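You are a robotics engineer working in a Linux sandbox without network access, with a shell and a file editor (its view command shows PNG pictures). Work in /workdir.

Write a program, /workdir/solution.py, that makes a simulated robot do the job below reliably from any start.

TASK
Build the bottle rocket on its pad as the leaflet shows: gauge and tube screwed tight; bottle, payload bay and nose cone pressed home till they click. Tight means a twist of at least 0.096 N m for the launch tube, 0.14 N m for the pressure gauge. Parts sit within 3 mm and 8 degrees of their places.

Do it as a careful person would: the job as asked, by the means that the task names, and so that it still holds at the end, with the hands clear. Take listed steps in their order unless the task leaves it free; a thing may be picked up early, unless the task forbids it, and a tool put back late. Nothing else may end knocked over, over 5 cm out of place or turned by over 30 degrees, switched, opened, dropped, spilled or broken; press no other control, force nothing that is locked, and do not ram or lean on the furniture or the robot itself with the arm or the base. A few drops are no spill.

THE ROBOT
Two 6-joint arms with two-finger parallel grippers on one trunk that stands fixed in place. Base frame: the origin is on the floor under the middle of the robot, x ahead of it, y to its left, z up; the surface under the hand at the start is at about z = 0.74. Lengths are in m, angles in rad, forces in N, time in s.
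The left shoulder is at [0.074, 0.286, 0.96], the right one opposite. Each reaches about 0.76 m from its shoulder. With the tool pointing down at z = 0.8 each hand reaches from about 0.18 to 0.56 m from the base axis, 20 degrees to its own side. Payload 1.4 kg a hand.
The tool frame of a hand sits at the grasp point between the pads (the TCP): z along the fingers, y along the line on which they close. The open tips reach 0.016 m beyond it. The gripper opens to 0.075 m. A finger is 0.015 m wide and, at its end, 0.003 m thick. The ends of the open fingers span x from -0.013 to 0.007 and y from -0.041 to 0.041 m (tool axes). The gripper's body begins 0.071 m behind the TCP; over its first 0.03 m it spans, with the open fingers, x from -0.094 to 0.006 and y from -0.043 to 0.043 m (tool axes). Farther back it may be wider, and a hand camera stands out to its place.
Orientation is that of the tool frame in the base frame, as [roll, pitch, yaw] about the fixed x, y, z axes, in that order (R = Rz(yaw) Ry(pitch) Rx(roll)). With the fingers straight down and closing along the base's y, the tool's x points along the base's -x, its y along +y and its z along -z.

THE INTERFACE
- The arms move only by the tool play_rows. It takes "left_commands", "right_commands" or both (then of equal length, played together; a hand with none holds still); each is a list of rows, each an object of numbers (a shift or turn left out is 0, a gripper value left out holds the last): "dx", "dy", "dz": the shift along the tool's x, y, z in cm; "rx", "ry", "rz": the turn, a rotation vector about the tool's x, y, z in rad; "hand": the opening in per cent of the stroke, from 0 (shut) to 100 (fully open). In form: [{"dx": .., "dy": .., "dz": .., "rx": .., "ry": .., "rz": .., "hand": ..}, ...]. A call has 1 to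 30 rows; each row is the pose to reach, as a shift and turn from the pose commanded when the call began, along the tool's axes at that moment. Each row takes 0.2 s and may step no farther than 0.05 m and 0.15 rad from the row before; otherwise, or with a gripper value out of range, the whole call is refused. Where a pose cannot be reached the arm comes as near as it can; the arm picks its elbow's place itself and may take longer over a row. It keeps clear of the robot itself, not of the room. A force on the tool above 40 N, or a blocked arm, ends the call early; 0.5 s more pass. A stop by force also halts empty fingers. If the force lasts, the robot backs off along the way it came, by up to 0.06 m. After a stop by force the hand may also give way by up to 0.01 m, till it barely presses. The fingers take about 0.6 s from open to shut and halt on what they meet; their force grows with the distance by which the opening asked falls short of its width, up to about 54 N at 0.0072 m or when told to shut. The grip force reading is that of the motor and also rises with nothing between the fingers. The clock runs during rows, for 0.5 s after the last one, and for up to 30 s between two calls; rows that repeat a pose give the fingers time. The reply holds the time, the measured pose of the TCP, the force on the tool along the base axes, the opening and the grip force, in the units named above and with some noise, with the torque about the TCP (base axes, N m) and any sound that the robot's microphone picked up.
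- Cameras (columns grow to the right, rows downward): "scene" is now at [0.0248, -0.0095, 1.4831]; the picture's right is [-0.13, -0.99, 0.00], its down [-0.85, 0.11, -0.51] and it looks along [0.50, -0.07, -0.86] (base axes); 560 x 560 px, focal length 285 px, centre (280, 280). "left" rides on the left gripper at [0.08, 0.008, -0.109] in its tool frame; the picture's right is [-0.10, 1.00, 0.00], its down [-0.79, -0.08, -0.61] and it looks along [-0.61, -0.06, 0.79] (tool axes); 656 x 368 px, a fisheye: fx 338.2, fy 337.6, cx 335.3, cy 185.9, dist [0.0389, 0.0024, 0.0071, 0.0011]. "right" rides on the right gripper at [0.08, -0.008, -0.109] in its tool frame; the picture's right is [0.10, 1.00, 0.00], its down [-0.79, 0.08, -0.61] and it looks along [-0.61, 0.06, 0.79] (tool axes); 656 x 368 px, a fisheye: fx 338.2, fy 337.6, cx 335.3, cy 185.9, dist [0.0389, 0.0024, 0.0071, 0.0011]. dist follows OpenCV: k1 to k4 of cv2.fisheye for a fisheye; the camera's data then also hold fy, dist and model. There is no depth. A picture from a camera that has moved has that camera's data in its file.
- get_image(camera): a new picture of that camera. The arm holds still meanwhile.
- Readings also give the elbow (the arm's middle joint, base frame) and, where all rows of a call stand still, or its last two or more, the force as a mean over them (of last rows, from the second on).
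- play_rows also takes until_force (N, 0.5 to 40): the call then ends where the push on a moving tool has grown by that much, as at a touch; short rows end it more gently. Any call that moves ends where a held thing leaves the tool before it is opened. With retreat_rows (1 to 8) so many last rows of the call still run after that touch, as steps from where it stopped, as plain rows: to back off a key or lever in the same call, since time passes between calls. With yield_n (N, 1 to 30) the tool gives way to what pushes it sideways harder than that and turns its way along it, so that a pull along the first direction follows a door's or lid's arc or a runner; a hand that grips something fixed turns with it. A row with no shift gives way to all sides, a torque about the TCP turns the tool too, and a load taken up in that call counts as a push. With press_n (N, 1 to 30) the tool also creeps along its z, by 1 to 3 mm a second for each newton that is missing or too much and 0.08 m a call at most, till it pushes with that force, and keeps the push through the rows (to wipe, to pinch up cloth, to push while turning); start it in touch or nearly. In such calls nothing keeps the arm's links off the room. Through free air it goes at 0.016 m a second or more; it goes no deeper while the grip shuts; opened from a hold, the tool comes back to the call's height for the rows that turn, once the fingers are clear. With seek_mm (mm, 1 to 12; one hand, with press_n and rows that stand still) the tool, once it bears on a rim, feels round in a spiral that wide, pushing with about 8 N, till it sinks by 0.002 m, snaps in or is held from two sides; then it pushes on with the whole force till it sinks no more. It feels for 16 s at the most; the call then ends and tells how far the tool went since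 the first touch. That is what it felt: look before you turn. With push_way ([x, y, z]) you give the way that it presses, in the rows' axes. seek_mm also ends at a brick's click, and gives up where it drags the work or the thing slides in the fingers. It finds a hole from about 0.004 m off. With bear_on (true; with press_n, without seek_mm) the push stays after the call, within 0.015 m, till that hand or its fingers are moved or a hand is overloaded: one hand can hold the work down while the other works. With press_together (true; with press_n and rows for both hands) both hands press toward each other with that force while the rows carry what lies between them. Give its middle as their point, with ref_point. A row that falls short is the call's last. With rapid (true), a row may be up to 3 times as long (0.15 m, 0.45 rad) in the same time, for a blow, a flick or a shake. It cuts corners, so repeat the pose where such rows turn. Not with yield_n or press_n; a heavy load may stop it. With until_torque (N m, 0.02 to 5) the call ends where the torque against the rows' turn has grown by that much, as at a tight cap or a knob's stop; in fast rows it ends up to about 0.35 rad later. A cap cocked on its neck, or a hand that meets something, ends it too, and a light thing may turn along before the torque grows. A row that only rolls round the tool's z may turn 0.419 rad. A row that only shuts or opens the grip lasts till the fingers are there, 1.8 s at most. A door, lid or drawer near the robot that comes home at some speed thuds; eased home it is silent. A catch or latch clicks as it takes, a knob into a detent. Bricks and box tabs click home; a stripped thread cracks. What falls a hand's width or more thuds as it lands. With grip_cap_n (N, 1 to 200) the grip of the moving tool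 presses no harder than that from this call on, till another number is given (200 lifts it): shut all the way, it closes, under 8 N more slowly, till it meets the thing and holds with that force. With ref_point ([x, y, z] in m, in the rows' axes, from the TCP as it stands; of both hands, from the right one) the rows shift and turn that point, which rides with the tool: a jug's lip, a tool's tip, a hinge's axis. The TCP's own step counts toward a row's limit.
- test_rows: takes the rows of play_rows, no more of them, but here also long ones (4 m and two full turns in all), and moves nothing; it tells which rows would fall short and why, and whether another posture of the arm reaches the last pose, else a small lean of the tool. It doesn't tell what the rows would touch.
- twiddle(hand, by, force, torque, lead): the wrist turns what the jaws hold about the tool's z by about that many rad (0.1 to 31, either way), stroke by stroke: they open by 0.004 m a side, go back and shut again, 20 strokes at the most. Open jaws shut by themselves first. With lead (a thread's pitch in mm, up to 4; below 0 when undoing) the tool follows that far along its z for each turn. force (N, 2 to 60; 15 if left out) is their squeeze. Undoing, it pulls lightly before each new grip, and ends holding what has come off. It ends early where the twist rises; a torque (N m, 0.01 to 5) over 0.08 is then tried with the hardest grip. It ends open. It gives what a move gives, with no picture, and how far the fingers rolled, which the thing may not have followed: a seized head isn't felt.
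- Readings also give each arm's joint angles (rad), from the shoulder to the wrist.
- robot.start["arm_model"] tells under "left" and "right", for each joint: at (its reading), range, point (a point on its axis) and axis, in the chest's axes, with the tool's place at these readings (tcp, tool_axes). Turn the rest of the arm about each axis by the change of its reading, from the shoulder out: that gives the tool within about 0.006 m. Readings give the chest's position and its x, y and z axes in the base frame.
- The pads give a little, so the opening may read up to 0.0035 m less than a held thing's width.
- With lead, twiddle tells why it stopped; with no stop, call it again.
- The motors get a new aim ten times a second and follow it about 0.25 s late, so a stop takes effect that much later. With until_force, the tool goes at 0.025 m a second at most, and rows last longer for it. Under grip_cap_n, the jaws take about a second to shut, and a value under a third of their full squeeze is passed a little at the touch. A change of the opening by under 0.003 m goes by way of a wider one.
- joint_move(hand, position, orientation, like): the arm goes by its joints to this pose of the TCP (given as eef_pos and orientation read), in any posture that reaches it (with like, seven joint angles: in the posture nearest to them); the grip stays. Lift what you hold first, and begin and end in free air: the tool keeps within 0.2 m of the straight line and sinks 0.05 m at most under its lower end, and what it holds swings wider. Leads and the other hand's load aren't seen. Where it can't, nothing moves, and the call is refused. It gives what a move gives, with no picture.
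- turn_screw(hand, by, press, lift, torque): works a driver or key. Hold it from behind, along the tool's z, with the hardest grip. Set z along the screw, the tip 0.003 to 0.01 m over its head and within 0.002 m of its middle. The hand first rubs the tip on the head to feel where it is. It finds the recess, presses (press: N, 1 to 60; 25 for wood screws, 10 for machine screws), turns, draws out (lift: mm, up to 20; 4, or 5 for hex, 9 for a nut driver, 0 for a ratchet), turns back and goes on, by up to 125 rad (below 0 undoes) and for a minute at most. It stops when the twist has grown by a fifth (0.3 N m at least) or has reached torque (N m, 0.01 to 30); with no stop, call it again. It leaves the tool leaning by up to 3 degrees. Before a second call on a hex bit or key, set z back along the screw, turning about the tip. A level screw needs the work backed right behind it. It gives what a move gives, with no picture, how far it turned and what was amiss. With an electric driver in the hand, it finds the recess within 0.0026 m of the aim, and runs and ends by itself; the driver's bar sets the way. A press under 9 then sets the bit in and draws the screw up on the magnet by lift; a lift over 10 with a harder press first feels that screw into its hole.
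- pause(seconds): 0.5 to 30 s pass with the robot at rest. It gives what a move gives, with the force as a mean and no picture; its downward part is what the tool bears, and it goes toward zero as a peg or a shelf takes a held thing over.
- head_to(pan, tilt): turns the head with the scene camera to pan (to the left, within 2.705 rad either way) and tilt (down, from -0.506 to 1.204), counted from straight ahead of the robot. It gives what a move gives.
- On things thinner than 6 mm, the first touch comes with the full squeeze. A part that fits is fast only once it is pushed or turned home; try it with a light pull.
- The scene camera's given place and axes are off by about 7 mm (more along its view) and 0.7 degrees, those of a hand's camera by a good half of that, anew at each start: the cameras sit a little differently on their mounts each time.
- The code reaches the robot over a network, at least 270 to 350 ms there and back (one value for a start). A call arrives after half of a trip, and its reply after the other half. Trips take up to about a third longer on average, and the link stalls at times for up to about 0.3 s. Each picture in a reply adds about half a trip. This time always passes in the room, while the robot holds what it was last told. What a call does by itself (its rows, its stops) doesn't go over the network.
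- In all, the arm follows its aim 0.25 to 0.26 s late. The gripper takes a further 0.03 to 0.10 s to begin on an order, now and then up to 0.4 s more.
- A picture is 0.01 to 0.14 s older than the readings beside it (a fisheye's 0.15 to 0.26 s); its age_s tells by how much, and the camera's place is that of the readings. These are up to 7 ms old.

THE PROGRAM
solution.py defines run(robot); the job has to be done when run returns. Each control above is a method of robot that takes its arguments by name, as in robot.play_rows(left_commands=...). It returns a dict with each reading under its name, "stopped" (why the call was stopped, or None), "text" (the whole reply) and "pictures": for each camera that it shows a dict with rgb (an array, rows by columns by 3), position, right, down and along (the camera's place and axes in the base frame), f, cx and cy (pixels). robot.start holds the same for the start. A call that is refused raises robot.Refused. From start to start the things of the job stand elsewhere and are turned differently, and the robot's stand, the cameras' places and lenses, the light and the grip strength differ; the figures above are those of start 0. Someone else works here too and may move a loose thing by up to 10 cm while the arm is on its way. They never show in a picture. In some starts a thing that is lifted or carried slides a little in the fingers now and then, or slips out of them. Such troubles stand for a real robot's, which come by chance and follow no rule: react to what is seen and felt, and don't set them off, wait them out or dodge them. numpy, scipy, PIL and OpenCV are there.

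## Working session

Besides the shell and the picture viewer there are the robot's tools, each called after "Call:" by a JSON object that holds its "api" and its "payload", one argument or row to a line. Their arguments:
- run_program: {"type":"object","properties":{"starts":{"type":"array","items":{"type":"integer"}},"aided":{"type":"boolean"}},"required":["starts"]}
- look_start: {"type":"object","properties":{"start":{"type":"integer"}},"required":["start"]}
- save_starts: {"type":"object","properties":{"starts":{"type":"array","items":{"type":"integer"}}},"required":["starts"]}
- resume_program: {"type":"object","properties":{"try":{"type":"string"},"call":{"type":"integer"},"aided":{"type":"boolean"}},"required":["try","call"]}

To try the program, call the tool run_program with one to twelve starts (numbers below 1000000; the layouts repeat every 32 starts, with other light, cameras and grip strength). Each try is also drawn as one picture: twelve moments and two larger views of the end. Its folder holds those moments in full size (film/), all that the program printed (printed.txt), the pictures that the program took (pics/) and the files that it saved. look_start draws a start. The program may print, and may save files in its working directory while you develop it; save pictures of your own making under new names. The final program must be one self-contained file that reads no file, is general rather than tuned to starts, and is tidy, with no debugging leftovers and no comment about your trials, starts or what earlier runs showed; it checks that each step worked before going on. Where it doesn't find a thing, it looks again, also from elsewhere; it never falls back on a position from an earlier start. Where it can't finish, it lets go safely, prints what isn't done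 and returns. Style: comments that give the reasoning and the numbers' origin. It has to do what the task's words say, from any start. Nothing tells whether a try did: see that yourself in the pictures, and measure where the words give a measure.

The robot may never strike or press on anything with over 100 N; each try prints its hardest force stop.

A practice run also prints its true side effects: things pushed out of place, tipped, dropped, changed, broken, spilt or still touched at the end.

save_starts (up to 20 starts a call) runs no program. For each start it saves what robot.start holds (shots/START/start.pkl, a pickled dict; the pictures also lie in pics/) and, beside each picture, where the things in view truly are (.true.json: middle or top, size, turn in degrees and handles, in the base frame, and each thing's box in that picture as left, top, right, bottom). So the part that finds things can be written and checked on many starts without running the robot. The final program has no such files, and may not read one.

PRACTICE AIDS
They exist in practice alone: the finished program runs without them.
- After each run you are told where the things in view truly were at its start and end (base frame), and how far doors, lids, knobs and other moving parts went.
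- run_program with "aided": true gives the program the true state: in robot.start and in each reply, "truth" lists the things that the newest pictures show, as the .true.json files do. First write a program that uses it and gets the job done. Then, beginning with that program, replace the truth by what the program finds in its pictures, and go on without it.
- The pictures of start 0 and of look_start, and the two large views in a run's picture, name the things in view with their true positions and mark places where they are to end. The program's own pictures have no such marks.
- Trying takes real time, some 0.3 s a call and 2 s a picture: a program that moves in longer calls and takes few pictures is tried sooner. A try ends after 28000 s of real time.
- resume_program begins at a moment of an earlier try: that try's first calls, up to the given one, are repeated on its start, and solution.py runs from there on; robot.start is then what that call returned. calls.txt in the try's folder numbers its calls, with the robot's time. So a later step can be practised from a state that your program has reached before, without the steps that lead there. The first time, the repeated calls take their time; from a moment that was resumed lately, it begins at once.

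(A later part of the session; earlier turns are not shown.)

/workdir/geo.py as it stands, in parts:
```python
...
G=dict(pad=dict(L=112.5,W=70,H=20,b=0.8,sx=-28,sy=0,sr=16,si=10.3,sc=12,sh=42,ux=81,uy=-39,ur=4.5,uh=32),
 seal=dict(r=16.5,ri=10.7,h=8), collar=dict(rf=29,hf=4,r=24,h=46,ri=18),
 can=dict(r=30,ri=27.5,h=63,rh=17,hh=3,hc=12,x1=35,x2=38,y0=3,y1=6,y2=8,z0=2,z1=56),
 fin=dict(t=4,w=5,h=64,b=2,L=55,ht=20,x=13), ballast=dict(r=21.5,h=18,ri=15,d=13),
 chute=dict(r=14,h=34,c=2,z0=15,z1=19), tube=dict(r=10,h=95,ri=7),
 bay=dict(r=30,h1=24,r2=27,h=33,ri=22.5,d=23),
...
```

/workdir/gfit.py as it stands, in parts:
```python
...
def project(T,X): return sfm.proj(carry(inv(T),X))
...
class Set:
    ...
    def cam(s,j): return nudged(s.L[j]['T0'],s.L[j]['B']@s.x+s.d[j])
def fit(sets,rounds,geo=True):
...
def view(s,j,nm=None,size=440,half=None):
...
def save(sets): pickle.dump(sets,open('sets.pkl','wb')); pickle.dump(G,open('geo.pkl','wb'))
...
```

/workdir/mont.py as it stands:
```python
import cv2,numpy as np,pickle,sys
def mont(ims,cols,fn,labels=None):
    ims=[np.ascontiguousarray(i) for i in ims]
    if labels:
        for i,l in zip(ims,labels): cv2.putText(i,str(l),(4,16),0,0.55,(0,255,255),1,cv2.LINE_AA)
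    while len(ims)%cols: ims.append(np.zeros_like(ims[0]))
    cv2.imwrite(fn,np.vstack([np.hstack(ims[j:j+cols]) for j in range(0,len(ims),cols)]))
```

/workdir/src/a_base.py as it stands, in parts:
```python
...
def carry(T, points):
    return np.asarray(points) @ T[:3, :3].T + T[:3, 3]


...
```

View /workdir/start0/pics/000_scene.png

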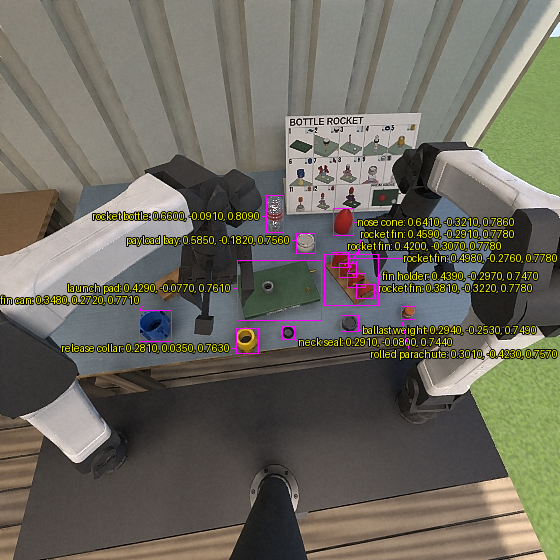

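```bash
cd /workdir && cat gfit.py && cat e1.py && ls v | head -50 && python3 -c "
import pickle;print(pickle.load(open('geo.pkl','rb')))"
```

```text
# offline bundle adjustment of cameras, things and their dimensions on edges
import sfm
from geo import *
from lib1 import fk,toq,SIDE,rpy
from mont import mont
import scipy.sparse as sp, scipy.sparse.linalg as spl, sys
np.set_printoptions(precision=2,suppress=True,linewidth=200)
NA=20; SG=np.array(([.004]*3+[.007]*3+[.02,.02,.03,.05,.05]+[.004]*3+[.005]*2+[.003,.005,.01,.01])*2)
def grav(side,q):
    p,R,P,A=fk(side,q,True)
    cm=[(P[1]+P[2])/2,(P[2]+P[3])/2,(P[3]+P[4])/2,P[4]+R[:,2]*0.06]; m=[1.2,1.0,0.4,0.9]; first=[1,2,3,5]
    return np.array([sum(A[j]@np.cross(c-P[j],[0,0,-9.8*mm]) for c,mm,f in zip(cm,m,first) if f>=j) for j in range(6)])
def setup(fn,only=None):
    L=pickle.load(open(fn,'rb'))
    th={}
    for l in L:
        k=0
        fins=[t for t in l['truth'] if t['name']=='rocket fin']
        for t in l['truth']:
            if t['name'] in NAMES and t['name']!='rocket fin': th.setdefault(NAMES[t['name']],truepose(t))
        if len(fins)==4:
            for k,t in enumerate(fins): th.setdefault(f'fin{k}',truepose(t))
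    if 'stand' not in th: T=th['tube'][1]; th['stand']=('stand',frame([*(T[:3,3]-T[:3,0]*0.05)[:2],0.74],T[:3,:3]))
    rows=[];D=[]
    for l in L:
        s=SIDE[l['cam']]; p,R=sfm.campose(l['pic']); q=toq(s,l['read'][l['cam']+'_joint angles']); tp,tR,P,A=fk(s,q,True)
        B=np.array([np.r_[tR[:,k],0,0,0] for k in range(3)]+[np.r_[np.cross(tR[:,k],p-tp),tR[:,k]] for k in range(3)]+[np.r_[np.cross(A[j],p-P[j]),A[j]] for j in range(5)]+[np.r_[e,0,0,0] for e in np.eye(3)]+[np.r_[np.cross(e,p-P[0]),e] for e in np.eye(3)[:2]]+[np.r_[np.cross(A[j],p-P[j]),A[j]]*grav(s,q)[j] for j in range(1,5)]).T
        Z=0*B; c=p-[0.3,0,1]; Gg=np.array([np.r_[e,0,0,0] for e in np.eye(3)]+[np.r_[np.cross(e,c),e] for e in np.eye(3)]+[np.r_[c,0,0,0]]).T
        l['B']=np.hstack([B,Z] if s>0 else [Z,B]); l['T0']=frame(p,R); l['tool']=frame(tp,tR)
        if l['n']>=50: D.append((np.hstack([l['B'],Gg]),offset(l['T0'],frame(l['P'],l['R']))))
    W=np.array([1,1,1,.35,.35,.35])/0.0007
    A=np.vstack([d[0]*W[:,None] for d in D]); b=np.hstack([d[1]*W for d in D])
    sg=np.r_[SG*.6,[.1]*7]
    x=np.linalg.solve(A.T@A+np.diag(sg**-2),A.T@b)[:40]
    return L,th,x
def project(T,X): return sfm.proj(carry(inv(T),X))
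def cast(items,T,uv):
    rays=sfm.rays(uv)@T[:3,:3].T; depth=np.full(len(uv),np.inf); who=np.full(len(uv),-1); col=np.zeros(len(uv),int)
    for i,(S,B) in enumerate(items):
        d,f=S.cast(carry(inv(B),T[:3,3]),rays@B[:3,:3]); m=d<depth; depth[m]=d[m]; who[m]=i*1000+f[m]; col[m]=S.paint[f[m]]
    return depth,who,col
def samples(items,i,T,mask=None,spacing=2.5):
    S,B=items[i]; eye=carry(inv(B),T[:3,3]); E=S.edges(eye); C=inv(T)@B
    X=carry(C,E[:,:3]); u=sfm.proj(X); t=sfm.proj(X+E[:,3:]@C[:3,:3].T*1e-3)-u; ln=norm(t)
    cum=np.floor(np.cumsum(ln)/spacing); k=np.flatnonzero((np.diff(cum,prepend=0)>0)&(u[:,0]>6)&(u[:,0]<650)&(u[:,1]>6)&(u[:,1]<362)&(X[:,2]>0.02))
    if mask is not None: k=k[mask[u[k,1].astype(int),u[k,0].astype(int)]>0]
    u=u[k]; n=unit(t[k])[:,::-1]*[1,-1]; r=norm(X[k])
    if not len(k): return k,u,n,np.zeros(0,bool),np.zeros((0,2),int)
    d,w,c=[a.reshape(4,-1) for a in cast(items,T,np.vstack([u+n*o for o in(-2.2,-.4,.4,2.2)]))]
    own=w//1000==i
    gap=np.minimum(d,9)-r
    vis=(gap[1:3]>np.where(own[1:3],-.012,-.003)).all(0)&(own[1:3]&(gap[1:3]<.006)).any(0)&((w[1]!=w[2])|(abs(gap[1]-gap[2])>.008))
    hue=(c[1]!=c[2])&(c[0]==c[1])&(c[2]==c[3]); clean=(w[0]==w[1])&(w[2]==w[3])
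    ok=vis&(hue|clean)
    return k[ok],u[ok],n[ok],hue[ok],c[1:3].T[ok]
def search(img,u,n,R):
    s=np.arange(-R-1,R+1.01,.5); t=n[:,::-1]*[1,-1]
    P=sum(cv2.remap(img,*(u[:,None]+s[:,None]*n[:,None]+o*t[:,None]).astype(np.float32).transpose(2,0,1),cv2.INTER_CUBIC) for o in(-1,0,1))/3
    g=norm(P[:,2:]-P[:,:-2]); s=s[1:-1]; pk=(g[:,1:-1]>g[:,:-2])&(g[:,1:-1]>=g[:,2:])
    sc=np.where(pk,g[:,1:-1],0)*np.exp(-.5*(s[1:-1]/(R*.7))**2); j=sc.argmax(1)+1; a=np.arange(len(u))
    d=s[j]+.25*(g[a,j-1]-g[a,j+1])/(g[a,j-1]-2*g[a,j]+g[a,j+1]-1e-9)
    return d,np.where(sc.max(1)>0,g[a,j],0)
FIX={'pad':['W','sh','b'],'fin':['h'],'nose':['h'],'stand':['y','h'],'collar':['h'],'tube':['h'],'ballast':['h'],'gauge':['h'],'rack':['ra','rb','y0','y1','z']}
class Set:
    def __init__(s,fn):
        s.L,s.th,s.x=setup(fn); s.d=np.zeros((len(s.L),6)); s.names=list(s.th); s.B={k:v[1].copy() for k,v in s.th.items()}
        s.mask={}
        for c in SIDE:
            g=np.stack([l['pic']['rgb'].max(2) for l in s.L if l['cam']==c]); m=(np.percentile(g,80,axis=0)<95).astype(np.uint8); m[:120]=0
            s.mask[c]=1-cv2.dilate(m,np.ones((13,13)))
    def cam(s,j): return nudged(s.L[j]['T0'],s.L[j]['B']@s.x+s.d[j])
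def fit(sets,rounds,geo=True):
    for R in rounds:
        shapes={n:build(n,G[n]) for n in G if n!='finger'}
        gk=[(n,k) for n in shapes for k in G[n] if k not in FIX.get(n,[])] if geo else []
        pert={}
        for n,k in gk: g=dict(G[n]); g[k]+=1e-3; pert[n,k]=build(n,g)
        off=len(gk); base=[]
        for s in sets: base.append(off); off+=40+6*len(s.L)+6*len(s.names)
        H=np.zeros((off,off)); b=np.zeros(off); stat={}
        for s,o in zip(sets,base):
            ob=o+40+6*len(s.L)
            for j,l in enumerate(s.L):
                if l['tag'].startswith(('hys','open')): continue
                T=s.cam(j); img=cv2.GaussianBlur(l['pic']['rgb'].astype(np.float32),(0,0),0.6); items=[(shapes[s.th[n][0]],s.B[n]) for n in s.names]
                for i,nm in enumerate(s.names):
                    S,B=items[i]; kind=s.th[nm][0]; dist=norm(B[:3,3]-T[:3,3])
                    if dist>(0.33 if kind!='pad' else .5): continue
                    k,u,n,hue,_=samples(items,i,T,s.mask[l['cam']])
                    if len(k)<10: continue
                    d,g=search(img,u,n,R); eye=carry(inv(B),T[:3,3]); E=S.edges(eye)[:,:3]; X=carry(B,E[k])
                    D=np.stack([((project(T,X+e*1e-6)-u)*n).sum(1)/1e-6 for e in np.eye(3)],1)
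                    Jc=-np.hstack([D,np.cross(X-T[:3,3],D)]); Jb=np.hstack([D,np.cross(X-B[:3,3],D)])
                    cols=[];Jg=[]
                    for a,key in enumerate(gk):
                        if key[0]==kind:
                            E2=pert[key].edges(eye)[:,:3]
                            if E2.shape==E.shape and abs(E2-E).max()<1e-4: cols.append(a); Jg.append((((E2-E)[k]@B[:3,:3].T)*D).sum(1)/1e-3)
                    J=np.column_stack(Jg+[Jc@l['B'],Jc,Jb]); cols=np.r_[cols,o+np.arange(40),o+40+6*j+np.arange(6),ob+6*i+np.arange(6)].astype(int)
                    w=np.clip((g-2)/8,0,1)*np.where(hue,1,.5)/(1+(d/(R/5))**2)**1.5
                    H[np.ix_(cols,cols)]+=J.T@(J*w[:,None]); b[cols]+=J.T@(w*d)
                    stat.setdefault(kind,[]).append(abs(d[g>4]))
            def prior(c,sig,val): c=c+np.arange(len(sig)); H[c,c]+=np.array(sig)**-2.; b[c]-=val*np.array(sig)**-2.
            prior(o,SG,s.x)
            for j in range(len(s.L)): prior(o+40+6*j,[.0008]*3+[.002]*3,s.d[j])
            for i,nm in enumerate(s.names):
                k=s.th[nm][0]; loose=k in('fin','tube'); prior(ob+6*i,[.03 if k=='stand' else .001]*2+[1e-5]+[.02 if loose else 1e-4]*2+[.1 if k=='stand' else .01],offset(s.th[nm][1],s.B[nm]))
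        H[np.arange(len(gk)),np.arange(len(gk))]+=1/.5**2
        dx=np.linalg.solve(H,b)*1.3
        for a,(n,k) in enumerate(gk): G[n][k]+=float(np.clip(dx[a],-2,2))
        for s,o in zip(sets,base):
            s.x+=dx[o:o+40]; s.d+=dx[o+40:o+40+6*len(s.L)].reshape(-1,6); ob=o+40+6*len(s.L)
            for i,nm in enumerate(s.names): s.B[nm]=nudged(s.B[nm],dx[ob+6*i:ob+6*i+6])
        print(R,{k:round(float(np.median(np.hstack(v))),2) for k,v in stat.items()},flush=True)
def view(s,j,nm=None,size=440,half=None):
    l=s.L[j]; T=s.cam(j); items=[(build(s.th[n][0],G[s.th[n][0]]),s.B[n]) for n in s.names]
    if nm is None: c=np.array([328,184.]); half=328
    else:
        S,B=items[s.names.index(nm)]; c=project(T,carry(B,S.centre)); half=half or 338*S.radius/norm(carry(B,S.centre)-T[:3,3])*1.05
    z=size/2/half; M=np.array([[-z,0,size/2+z*c[0]],[0,-z,size/2+z*c[1]]])
    im=cv2.warpAffine(np.ascontiguousarray(l['pic']['rgb'][:,:,::-1]),M,(size,size),flags=cv2.INTER_CUBIC)
    im=(255*(im/255.)**0.8).astype(np.uint8)
    for i in range(len(items)):
        k,u,n,hue,_=samples(items,i,T,s.mask[l['cam']],spacing=7/z)
        for p,h in zip(u,hue): cv2.circle(im,tuple(((M@[*p,1])*16).astype(int)),14,(255,255,0) if h else (255,0,255),-1,cv2.LINE_AA,4)
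    return im
def save(sets): pickle.dump(sets,open('sets.pkl','wb')); pickle.dump(G,open('geo.pkl','wb'))
def show():
    for n in G: print(n,{k:round(v,2) for k,v in G[n].items()})
RGB=np.array([(110,125,138),(65,90,65),(150,35,30),(180,140,20),(35,75,150),(160,80,30),(150,110,65),(190,188,180),(110,110,112),(75,73,72),(25,25,25),(130,95,20),(45,45,45)],np.float32)
def coarse(s,win=28):
    shapes={n:build(n,G[n]) for n in G if n!='finger'}; obs=[]
    for j,l in enumerate(s.L):
        if l['tag'].startswith(('hys','open')): continue
        T=s.cam(j); img=l['pic']['rgb'].astype(np.float32); items=[(shapes[s.th[n][0]],s.B[n]) for n in s.names]
        for i,nm in enumerate(s.names):
            if nm not in('collar','can','nose','seal','ballast','chute','bay','gauge','pad','tube','bottle','stand','fin0'): continue
            S,B=items[i]; X=carry(B,S.centre); cs=S.corners
            if nm=='pad': X=carry(B,[-.03,0,.03]); cs=np.array(list(itertools.product((-.05,-.01),(-.02,.02),(.02,.042))))
            if norm(X-T[:3,3])>.4 or carry(inv(T),X)[2]<.05: continue
            u=project(T,carry(B,cs)); lo=np.maximum(u.min(0)-4,0).astype(int); hi=np.minimum(u.max(0)+4,[655,367]).astype(int)
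            if (hi-lo<0.5*(u.max(0)-u.min(0))).any() or s.mask[l['cam']][lo[1]:hi[1],lo[0]:hi[0]].mean()<.8: continue
            gx,gy=np.meshgrid(np.arange(lo[0],hi[0]),np.arange(lo[1],hi[1])); _,_,c=cast(items,T,np.c_[gx.ravel(),gy.ravel()].astype(float))
            tp=RGB[c].reshape(*gx.shape,3); big=cv2.copyMakeBorder(img,win,win,win,win,cv2.BORDER_REPLICATE)[lo[1]:hi[1]+2*win,lo[0]:hi[0]+2*win]
            m=cv2.matchTemplate(big,tp,cv2.TM_CCOEFF_NORMED); _,v,_,at=cv2.minMaxLoc(m)
            if v>(.35 if nm=='bottle' else .55): obs.append((j,X,project(T,X)+np.array(at)-win))
    from scipy.optimize import least_squares
    sg=SG
    def f(x): s.x=x; return np.r_[np.hstack([project(s.cam(j),X)-u for j,X,u in obs])/2,x/sg]
    r=least_squares(f,s.x,loss='soft_l1',x_scale=sg); s.x=r.x; print(len(obs),np.median(abs(r.fun))*2,(r.x*1000).round(0).reshape(2,-1))
def run(robot):
    R=Arm(robot,'right'); L=Arm(robot,'left')
    T={t['name']:t for t in robot.start['truth']}
    park={'left':[0.25,0.5,1.0],'right':[0.25,-0.5,1.0]}
    for A in (L,R): A.go(park[A.name],pose(A.side*0.6),quiet=True)
    def visit(A,name,pt,views,up=0.35):
        for dist,tilt,dy in views:
            p,Q=aim(A.side,pt,dist,tilt,dy,up)
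            if margin(A.side,p,Q)<0.05: print('skip',name); continue
            A.go([*A.p[:2],max(A.p[2],0.92)],quiet=True); A.go([*p[:2],max(p[2],0.92)],Q,quiet=True); A.go(p,Q,hold=2,quiet=True); A.shot(name)
        A.go([*A.p[:2],max(A.p[2],0.92)],quiet=True)
    def top(n): return [*T[n]['centre'][:2],T[n]['foot_top_z'][1]]
    visit(R,'fin',[0.381,-0.229,0.785],[(0.13,0.5,0.3),(0.14,0.,0.),(0.13,0.3,-0.8),(0.15,-0.25,0)])
    visit(R,'fin',[0.395,-0.25,0.80],[(0.13,0.,1.5),(0.13,-0.3,-1.4)])
    visit(R,'bay',top('payload bay'),[(0.13,0.3,0.),(0.13,0.65,0)])
    visit(R,'nose',[0.355,-0.403,0.80],[(0.17,0.0,0.),(0.16,0.5,-0.3)])
    visit(R,'ballast',top('ballast weight'),[(0.12,0.0,0.),(0.12,-0.3,0)])
    visit(R,'stud',[0.36,-0.02,0.77],[(0.12,0.0,0.),(0.12,0.6,0)])
    R.go(park['right'],pose(-0.6),quiet=True)
    visit(L,'socket',[0.408,0.095,0.782],[(0.12,-0.2,0),(0.12,0.2,0),(0.12,0.65,0)])
    visit(L,'seal',top('neck seal'),[(0.13,0.45,0),(0.14,0.7,0)])
    visit(L,'can',top('fin can'),[(0.125,-0.35,0),(0.12,0,0.8),(0.14,0,-0.8)])
    visit(L,'gauge',top('pressure gauge'),[(0.13,0.0,-0.6),(0.13,0.3,-0.8)])
    visit(L,'bottle',[0.406,0.398,0.84],[(0.2,0.0,0.),(0.19,0.45,0.2)],0.4)
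    visit(L,'tube',[0.546,0.273,0.81],[(0.16,0.3,0.),(0.16,0.7,-0.2)],0.4)
    # fingers at several openings, over plain table
    L.go([0.45,0.3,0.97],pose(0,0.2),quiet=True); L.go([0.62,0.45,0.9],pose(0.2,0.6),quiet=True)
    for h in (100,75,50,25,0):
        L.go(L.p,hand=h,hold=5); L.shot(f'open{h}')
    L.go([0.45,0.3,0.97],pose(0,0.2),hand=100,quiet=True)
    # the left hand seen by the right camera
    R.go([0.33,-0.13,0.98],pose(1.35,0.8),quiet=True)
    for yaw in (0,-1.0,-1.9,0.9):
        L.go([0.36,0.1,0.95],pose(yaw,0.),hold=2); R.shot('hand'); LOG[-1]['other']=L.r
    dump()
a.png
b.png
c.png
leaf.png
left.png
m0.png
m1.png
mask_left.png
mask_right.png
right.png
{'pad': {'L': 113.09904030767397, 'W': 70, 'H': 20.525875716374657, 'b': 0.8, 'sx': -27.87002565988952, 'sy': -0.9907331632385772, 'sr': 16.17080313249197, 'si': 10.221280242758334, 'sc': 11.697359077386281, 'sh': 42, 'ux': 82.67592551057292, 'uy': -38.02956257706192, 'ur': 2.4917050285585884, 'uh': 30.06548557198962}, 'seal': {'r': 16.478331223866153, 'ri': 10.524853201960845, 'h': 6.854112248405565}, 'collar': {'rf': 29.106457697778094, 'hf': 4.430416520946305, 'r': 23.947387192601667, 'h': 46, 'ri': 17.298614933800195}, 'can': {'r': 29.704303705225676, 'ri': 27.849504443244005, 'h': 62.89907651156671, 'rh': 19.228618603704238, 'hh': 2.725205409730881, 'hc': 11.999986512252471, 'x1': 35.10337167787888, 'x2': 37.991970947281345, 'y0': 2.652576715126759, 'y1': 5.638746307312536, 'y2': 7.98314973619071, 'z0': 1.8237157799136008, 'z1': 55.68457803255358}, 'fin': {'t': 4.103604976344344, 'w': 5.039470264730016, 'h': 64, 'b': 1.9622445082666704, 'L': 55.153161841591405, 'ht': 21.207457812851068, 'x': 11.847514423666636}, 'ballast': {'r': 21.254948232500993, 'h': 18, 'ri': 14.617431883428845, 'd': 12.78943045991422},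 'chute': {'r': 13.565198055831651, 'h': 33.954768252265836, 'c': 2.8547087901644224, 'z0': 14.879015753507684, 'z1': 19.49160175158679}, 'tube': {'r': 9.960674662246294, 'h': 95, 'ri': 6.507181105958985}, 'bay': {'r': 30.187856339198294, 'h1': 24.03870463577176, 'r2': 26.194561095370958, 'h': 32.55891135753, 'ri': 23.31594883935402, 'd': 23.96013560706051}, 'nose': {'r0': 29.08382400219958, 'r1': 29.217488900203865, 'r2': 29.653724809930466, 'r3': 28.281693436045845, 'r4': 24.56180052636625, 'r5': 17.69269564567294, 'r6': 11.022158079696673, 'r7': 5.70195480954595, 'h': 93}, 'gauge': {'r': 19.694053440694443, 'h': 28, 'z0': 13.184512444283529, 'rd': 17.972651459133445, 'rb': 11.532632496611877}, 'bottle': {'r': 26.37304922939896, 'z0': 73.02713685531562, 'z1': 81.71634282449881, 'z2': 91.21390919580026, 'z3': 99.59916883628485, 'rn': 15.282014538645518, 'z4': 15.03121738228826, 'z5': 19.00523311244006}, 'rack': {'x': 42.235017719489115, 'y': 80.77799330643983, 'h': 5.202592995632976, 'ra': -16, 'rb': 26, 'y0': 2.5, 'y1': 7, 'z': 15}, 'stand': {'x': 85.61259332163232, 'y': 32, 'h': 22}, 'finger': {'xa': 2, 'xb': -5, 'za': 16, 'ta': 2.5, 'xm': 3, 'tm': 6, 'xn': -17, 'xc': 6, 'zc': -58, 'tc': 28, 'xd': -64, 'td': 24, 'xe': 5, 'te': 24, 'ze': -40}}
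```

```bash
cd /workdir && cat shots/0/pics/000_scene.true.json | head -c 2500; echo; python3 tab.py | head -34
```

```text
{"time_s": 0.0, "things": [{"name": "launch pad", "centre": [0.429, -0.077, 0.761], "size": [0.245, 0.14, 0.042], "yaw": -82.0, "tilt": 0, "foot_top_z": [0.74, 0.782], "box": [237, 260, 321, 320]}, {"name": "neck seal", "centre": [0.291, -0.08, 0.744], "size": [0.033, 0.033, 0.008], "yaw": -3.0, "tilt": 0, "foot_top_z": [0.74, 0.748], "box": [282, 326, 294, 339]}, {"name": "release collar", "centre": [0.281, 0.035, 0.763], "size": [0.058, 0.058, 0.046], "yaw": -34.0, "tilt": 0, "foot_top_z": [0.74, 0.786], "box": [236, 328, 258, 353]}, {"name": "fin can", "centre": [0.348, 0.272, 0.771], "size": [0.076, 0.076, 0.063], "yaw": 133.0, "tilt": 0, "foot_top_z": [0.74, 0.803], "box": [139, 310, 171, 341]}, {"name": "rocket fin", "centre": [0.381, -0.322, 0.778], "size": [0.055, 0.01, 0.064], "yaw": -68.0, "tilt": 0, "foot_top_z": [0.746, 0.81], "box": [356, 284, 374, 298]}, {"name": "rocket fin", "centre": [0.42, -0.307, 0.778], "size": [0.055, 0.01, 0.064], "yaw": -68.0, "tilt": 0, "foot_top_z": [0.746, 0.81], "box": [347, 273, 365, 287]}, {"name": "rocket fin", "centre": [0.459, -0.291, 0.778], "size": [0.055, 0.01, 0.064], "yaw": -68.0, "tilt": 0, "foot_top_z": [0.746, 0.81], "box": [339, 263, 356, 277]}, {"name": "rocket fin", "centre": [0.498, -0.276, 0.778], "size": [0.055, 0.01, 0.064], "yaw": -68.0, "tilt": 0, "foot_top_z": [0.746, 0.81], "box": [331, 252, 348, 267]}, {"name": "ballast weight", "centre": [0.294, -0.253, 0.749], "size": [0.043, 0.043, 0.018], "yaw": -143.0, "tilt": 0, "foot_top_z": [0.74, 0.758], "box": [341, 315, 358, 331]}, {"name": "rolled parachute", "centre": [0.301, -0.423, 0.757], "size": [0.028, 0.028, 0.034], "yaw": 114.0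, "tilt": 0, "foot_top_z": [0.74, 0.774], "box": [401, 306, 415, 319]}, {"name": "launch tube", "centre": [0.534, 0.166, 0.793], "size": [0.02, 0.02, 0.095], "yaw": -56.0, "tilt": 0, "foot_top_z": [0.746, 0.841]}, {"name": "rocket bottle", "centre": [0.66, -0.091, 0.809], "size": [0.053, 0.053, 0.139], "yaw": -107.0, "tilt": 0, "foot_top_z": [0.74, 0.879], "box": [266, 195, 283, 232]}, {"name": "payload bay", "centre": [0.585, -0.182, 0.756], "size": [0.06, 0.06, 0.033], "yaw": 7.0, "tilt": 0, "foot_top_z": [0.74, 0.773], "box": [296, 233, 315, 253]}, {"name": "nose cone", "centre": [0.641, -0.321, 0.786], "size": [0.06, 0.06, 0.093], "yaw": 91.0, "tilt": 0, "foot_top_z": [0.74, 0.833], "box": [333, 208, 353, 235]}, {"name": "pressure gauge", "centre": [0.64, 0.147, 0.754], "size": [0.04, 0.04, 0.028], "yaw": 8.0
['launch pad', 'pressure gauge', 'launch tube', 'neck seal', 'release collar', 'fin can', 'fin holder', 'rocket bottle', 'payload bay', 'ballast weight', 'rolled parachute', 'nose cone']
 0  43, -8/ -82 | 64, 15 | 53, 17/ -56 | 29, -8 | 28,  4 | 35, 27 | 44,-30/ -68 | 66, -9 | 58,-18 | 29,-25 | 30,-42 | 64,-32 | [0.74, 0.782] [-68.0]
 1  36,  1/  -7 | 45, 14 | 50, 26/ -68 | 32, 14 | 31, 26 | 34, 42 | 32,-16/ -94 | 60, 37 | 46,-14 | 20,-28 | 18, -2 | 34,-32 | [0.74, 0.782] [-94.0]
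 2  40, 11/ -86 | 55, 12 | 42, 37/ -95 | 45, 28 | 58, 32 | 26, 22 | 34,-10/ -88 | 32, 47 | 27,  6 | 49, -9 | 51,-23 | 58,  2 | [0.74, 0.782] [-88.0]
 3  48, -2/ 159 | 53, 37 | 38, 16/-105 | 28, 13 | 26,  2 | 27, 22 | 40,-22/ -60 | 45, 21 | 55,-18 | 57,-27 | 50,-33 | 26,-25 | [0.74, 0.782] [-60.0]
 4  41,  5/ -93 | 32, 33 | 55, 27/-130 | 56, -1 | 28,-13 | 27, 21 | 43,-19/ -58 | 41, 40 | 58,-20 | 25,-22 | 37,-31 | 36,-40 | [0.74, 0.782] [-58.0]
 5  49,  7/  -9 | 49, 50 | 58, 30/ -94 | 39, 26 | 72, 17 | 42, 36 |   --   | 57, 21 | 60,-36 | 36,-31 | 69,  6 | 64,-26 | [0.74, 0.782] [-114.0]
 6  45,-11/  15 | 35, 18 | 50, 16/ -94 | 62, 12 | 34,  9 | 49,  6 | 38,-33/-115 | 26, -6 | 52,-26 | 35,-50 | 60,-26 | 53,-40 | [0.74, 0.782] [-115.0]
 7  45,  4/ -90 | 32, 18 | 60, 20/ -89 | 69, 13 | 45, 25 | 32, 31 | 41,-16/ -73 | 56, 48 | 49,-29 | 32, -5 | 58,  7 | 33,-35 | [0.74, 0.782] [-73.0]
 8  37, -6/-178 | 29, 10 | 50, 14/ -89 | 40, 12 | 52, 33 | 27, 24 | 40,-21/-101 | 64, 12 | 60,-26 | 33,-37 | 26,-24 | 43,-40 | [0.74, 0.782] [-101.0]
 9  56,  1/  11 | 42, 15 | 66, 23/-112 | 38,  7 | 52, 21 | 41, 26 | 44,-24/-101 | 51, 35 | 48,-39 | 57,-40 | 57,-27 | 58,-19 | [0.74, 0.782] [-101.0]
10  32,  4/ 177 | 41, 29 | 50, 31/ -95 | 33, 21 | 54, 14 | 29, 32 | 36,-16/ -69 | 42, 18 | 54,  2 | 32,-38 | 32,-29 | 54,-12 | [0.74, 0.782] [-69.0]
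11  47,  0/ -34 | 56, 32 | 65, 18/ -90 | 40, 22 | 57, 41 | 41, 41 | 55,-22/-114 | 51, 20 | 70, -0 | 71,-10 | 39,-30 | 70,-40 | [0.74, 0.782] [-114.0]
12  35,  9/ -90 | 53, 33 | 43, 27/ -96 | 23,  6 | 28, 28 | 45, 48 | 32,-10/ -90 | 48, 13 | 35,-33 | 47,-15 | 28,-20 | 48,  0 | [0.74, 0.782] [-90.0]
13  43,-10/ -84 | 28,-21 | 58,  3/ -82 | 34, 11 | 59, -8 | 42, 20 | 44,-30/ -86 | 44,  9 | 62,-40 | 62,-49 | 57,-27 | 40,-47 | [0.74, 0.782] [-86.0]
14  52, -9/ -84 | 38,  6 | 74,  8/-100 | 68,-14 | 37,-14 | 39, 22 | 52,-33/ -96 | 55, 16 | 68,-34 | 40,-51 | 36,-29 | 54,-47 | [0.74, 0.782] [-96.0]
15  48,-11/ -92 | 55, 11 | 71,  8/-109 | 64,-13 | 45, 10 | 45, 21 | 42,-31/ -87 | 72, 31 | 65,-33 | 35,-16 | 65,-25 | 50,-41 | [0.74, 0.782] [-87.0]
16  39,  4/  38 | 25, 31 | 59, 17/ -85 | 41, 38 | 28, 23 | 31, 47 |   --   | 48, 27 | 63,  7 | 36,-38 | 24,-13 | 25,-20 | [0.74, 0.782] [-100.0]
17  46, -4/ 174 | 50, 17 | 65, 25/-109 | 72, -1 | 38, 21 | 45, 36 | 52,-24/ -80 | 73,  9 | 67, -9 | 58,-44 | 58,-35 | 41,-42 | [0.74, 0.782] [-80.0]
18  44,  5/  12 | 34, 43 | 51, 29/ -82 | 43, 19 | 33, 26 | 23, 14 | 37,-14/ -74 | 55, 38 | 22,  2 | 25,-25 | 50, -7 | 38,-26 | [0.74, 0.782] [-74.0]
19  37,  3/ -91 | 26,  8 | 58, 20/ -66 | 27, 41 | 27, 22 | 36, 34 | 33,-19/ -76 | 48, 41 | 55, -5 | 28,-29 | 26, -0 | 42,-31 | [0.74, 0.782] [-76.0]
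20  50, -6/ -93 | 35, -2 | 53, 21/ -87 | 66, 30 | 37,  8 | 41, 26 | 47,-26/ -88 | 68,  3 | 65, -5 | 50,-35 | 41,-45 | 64,-42 | [0.74, 0.782] [-88.0]
21  40,  1/-178 | 45, 22 | 58, 28/ -64 | 29, 36 | 30, 18 | 38, 36 | 31,-16/ -85 | 47, 14 | 47,-40 | 28,-30 | 46,-24 | 49,-14 | [0.74, 0.782] [-85.0]
22  49,  5/ -89 | 22, 30 | 39, 34/-102 | 20, 23 | 24, 40 | 32,  3 |   --   | 31, 16 | 29,-38 | 21, 11 | 27,-27 | 41,-28 | [0.74, 0.782] [-85.0]
23  49,  9/ 157 | 77, 33 | 47, 36/ -81 | 43, 28 | 32, 30 | 34, 43 | 40,-10/ -75 | 67, 31 | 59, -7 | 30,  4 | 46,-23 | 32,-27 | [0.74, 0.782] [-75.0]
24  33,  4/ -90 | 48, -4 | 50, 21/-114 | 52,  5 | 19, -0 | 38, 30 | 35,-18/ -89 | 38, 40 | 52,-17 | 20,-18 | 45,-26 | 31,-40 | [0.74, 0.782] [-89.0]
25  43,  6/-116 | 28,  8 | 51, 25/ -90 | 64, 34 | 26, -3 | 37, 29 | 32,-18/ -74 | 50, 48 | 31,-35 | 57,-36 | 48,-29 | 58,-25 | [0.74, 0.782] [-74.0]
26  46, 11/ 168 | 58, 39 | 69, 29/ -92 | 34, 33 | 45, 35 | 56, 55 |   --   | 66,  9 | 39,-32 | 36,-10 | 55,-21 | 65, -7 | [0.74, 0.782] [-92.0]
27  41, -8/  -1 | 47, 34 | 45,  5/-112 | 59, -2 | 74, 14 | 33, 27 |   --   | 65,  5 | 60,-24 | 42,-38 | 31,-29 | 63,-13 | [0.74, 0.782] [-105.0]
28  40, -5/ -11 | 32, 25 | 58, 22/ -55 | 57, -2 | 23, 13 | 40, 37 | 35,-21/ -89 | 24, 41 | 39, 15 | 22,  1 | 22,-17 | 46,-32 | [0.74, 0.782] [-89.0]
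29  44,-10/ -91 | 29,  8 | 56, 14/ -80 | 43, 10 | 30, -2 | 36, 29 |   --   | 69, 13 | 61, -6 | 31,-42 | 32,-21 | 47,-50 | [0.74, 0.782] [-71.0]
30  50, -6/ -90 | 37, 14 | 64, 15/-107 | 36, -6 | 51, 14 | 46, 35 | 42,-28/ -90 | 66, -1 | 64,-22 | 58,-35 | 62, -7 | 51,-48 | [0.74, 0.782] [-90.0]
31  54,  6/ 121 | 37, 30 | 59, 26/ -88 | 71, 27 | 31, 40 | 34,  7 | 43,-18/ -90 | 45, 27 | 57,-18 | 34,-30 | 30,-16 | 46,-30 | [0.74, 0.782] [-90.0]
{'launch tube', 'release collar', 'pressure gauge', 'bottle holder', 'payload bay', 'rolled parachute', 'fin can', 'fins', 'nose cone', 'fin holder', 'ballast weight', 'neck seal', 'launch pad', 'rocket bottle'}Exception ignored on flushing sys.stdout:
BrokenPipeError: [Errno 32] Broken pipe
```

View /workdir/v/leaf.png

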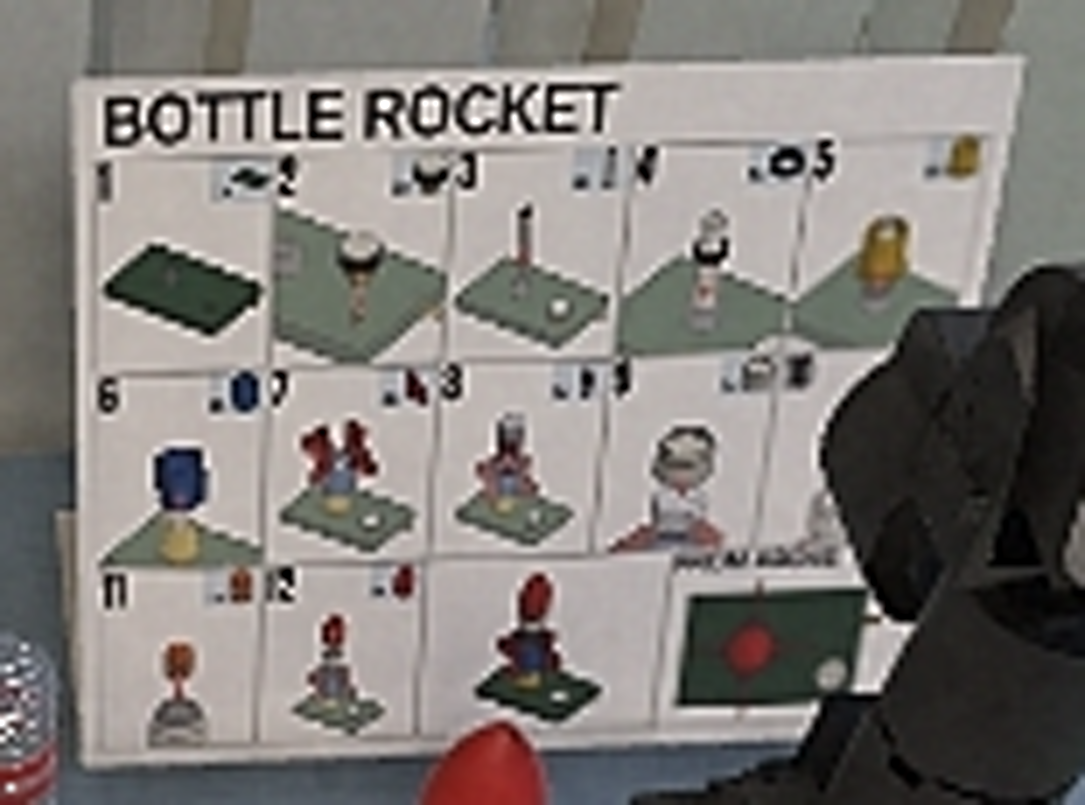

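```bash
cd /workdir && export OMP_NUM_THREADS=1 OPENBLAS_NUM_THREADS=1 && cat > t.py <<'E'
from gfit import *
sets=pickle.load(open('sets.pkl','rb')); s=sets[0]
print([(j,l['tag']) for j,l in enumerate(s.L) if j>=64])
def crop(j,X,half,size=400):
    l=s.L[j]; T=s.cam(j); c=project(T,X); z=size/2/half; M=np.array([[-z,0,size/2+z*c[0]],[0,-z,size/2+z*c[1]]])
    im=cv2.warpAffine(np.ascontiguousarray(l['pic']['rgb'][:,:,::-1]),M,(size,size),flags=cv2.INTER_CUBIC); return (255*(im/255.)**0.8).astype(np.uint8)
B=s.B['pad']
ims=[crop(j,carry(B,[.085,-.038,.03]),70) for j in (75,76)]+[crop(j,carry(B,[-.028,0,.035]),70) for j in (77,78,79)]+[view(s,76,'pad',400)]
mont(ims,3,'v/a.png')
E
python3 t.py
```

```text
[(64, 'fin'), (65, 'fin'), (66, 'fin'), (67, 'fin'), (68, 'fin'), (69, 'fin'), (70, 'bay'), (71, 'nose'), (72, 'nose'), (73, 'ballast'), (74, 'ballast'), (75, 'stud'), (76, 'stud'), (77, 'socket'), (78, 'socket'), (79, 'seal'), (80, 'can'), (81, 'can'), (82, 'can'), (83, 'gauge'), (84, 'gauge'), (85, 'bottle'), (86, 'bottle'), (87, 'tube'), (88, 'tube'), (89, 'open100'), (90, 'open75'), (91, 'open50'), (92, 'open25'), (93, 'open0'), (94, 'hand'), (95, 'hand'), (96, 'hand'), (97, 'hand')]
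```

View /workdir/v/a.png

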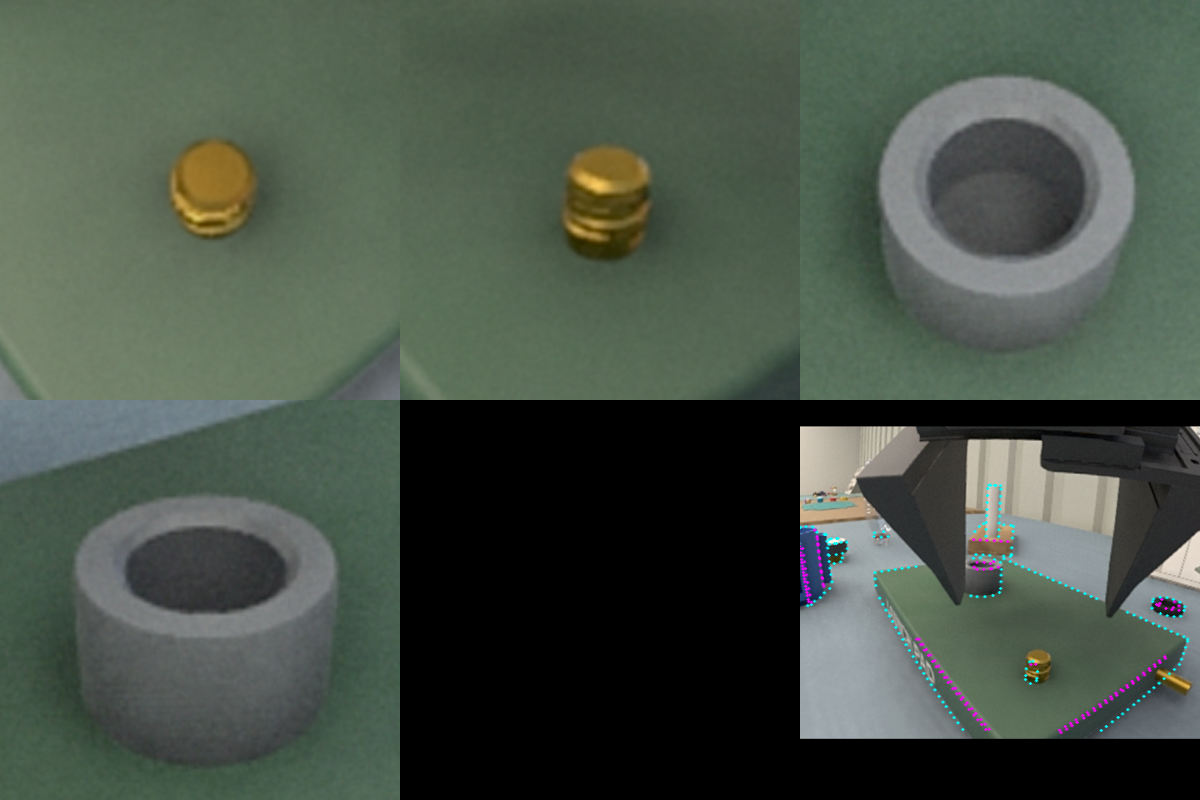

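```bash
cd /workdir && export OMP_NUM_THREADS=1 OPENBLAS_NUM_THREADS=1 && cat > t.py <<'E'
from gfit import *
sets=pickle.load(open('sets.pkl','rb')); s=sets[0]
G['pad'].update(ux=85,uy=-38.5,ur=5.3,uh=32,sy=0)
fit(sets,[4,3,2,2]); print({k:round(v,2) for k,v in G['pad'].items()}); save(sets)
print((s.x*1000).round(1).reshape(2,-1))
im=[np.ascontiguousarray((255*(s.L[j]['pic']['rgb'][::-1,::-1,::-1]/255.)**0.6).astype(np.uint8)) for j in (89,91,93,94,95,96)]
mont(im,2,'v/a.png')
E
time python3 t.py
```

```text
4 {'pad': 0.31, 'can': 0.43, 'bottle': 1.15, 'gauge': 0.39, 'collar': 0.35, 'fin': 0.23, 'ballast': 0.42, 'chute': 0.32, 'rack': 0.2, 'bay': 0.25, 'nose': 0.18, 'seal': 0.31, 'stand': 0.2, 'tube': 0.19}
3 {'pad': 0.26, 'can': 0.38, 'bottle': 0.91, 'gauge': 0.34, 'collar': 0.34, 'fin': 0.23, 'ballast': 0.4, 'chute': 0.31, 'rack': 0.21, 'bay': 0.24, 'nose': 0.18, 'seal': 0.31, 'stand': 0.2, 'tube': 0.19}
2 {'pad': 0.24, 'can': 0.33, 'bottle': 0.73, 'gauge': 0.29, 'collar': 0.33, 'fin': 0.22, 'ballast': 0.35, 'chute': 0.3, 'rack': 0.2, 'bay': 0.23, 'nose': 0.17, 'seal': 0.3, 'stand': 0.19, 'tube': 0.19}
2 {'pad': 0.24, 'can': 0.32, 'bottle': 0.72, 'gauge': 0.29, 'collar': 0.32, 'fin': 0.22, 'ballast': 0.36, 'chute': 0.31, 'rack': 0.2, 'bay': 0.22, 'nose': 0.16, 'seal': 0.3, 'stand': 0.2, 'tube': 0.19}
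{'L': 113.08, 'W': 70, 'H': 20.46, 'b': 0.8, 'sx': -27.84, 'sy': -0.99, 'sr': 16.14, 'si': 10.2, 'sc': 11.74, 'sh': 42, 'ux': 84.57, 'uy': -37.53, 'ur': 4.13, 'uh': 31.99}
[[  1.7   2.5   2.3   1.3  -9.  -21.3  14.2  14.4 -12.   57.9  40.9   6.9   4.7  -2.9  -4.4 -22.7   0.5  -0.4  11.7   8.7]
 [  1.4   0.3  -0.5   2.7  -1.9   4.2   3.6  11.8   2.1   9.9  14.6   0.   -1.1  -3.4  -1.5 -18.9   0.3  -1.4   9.8  13. ]]
real	0m14.842s
user	0m14.390s
sys	0m0.348s
```

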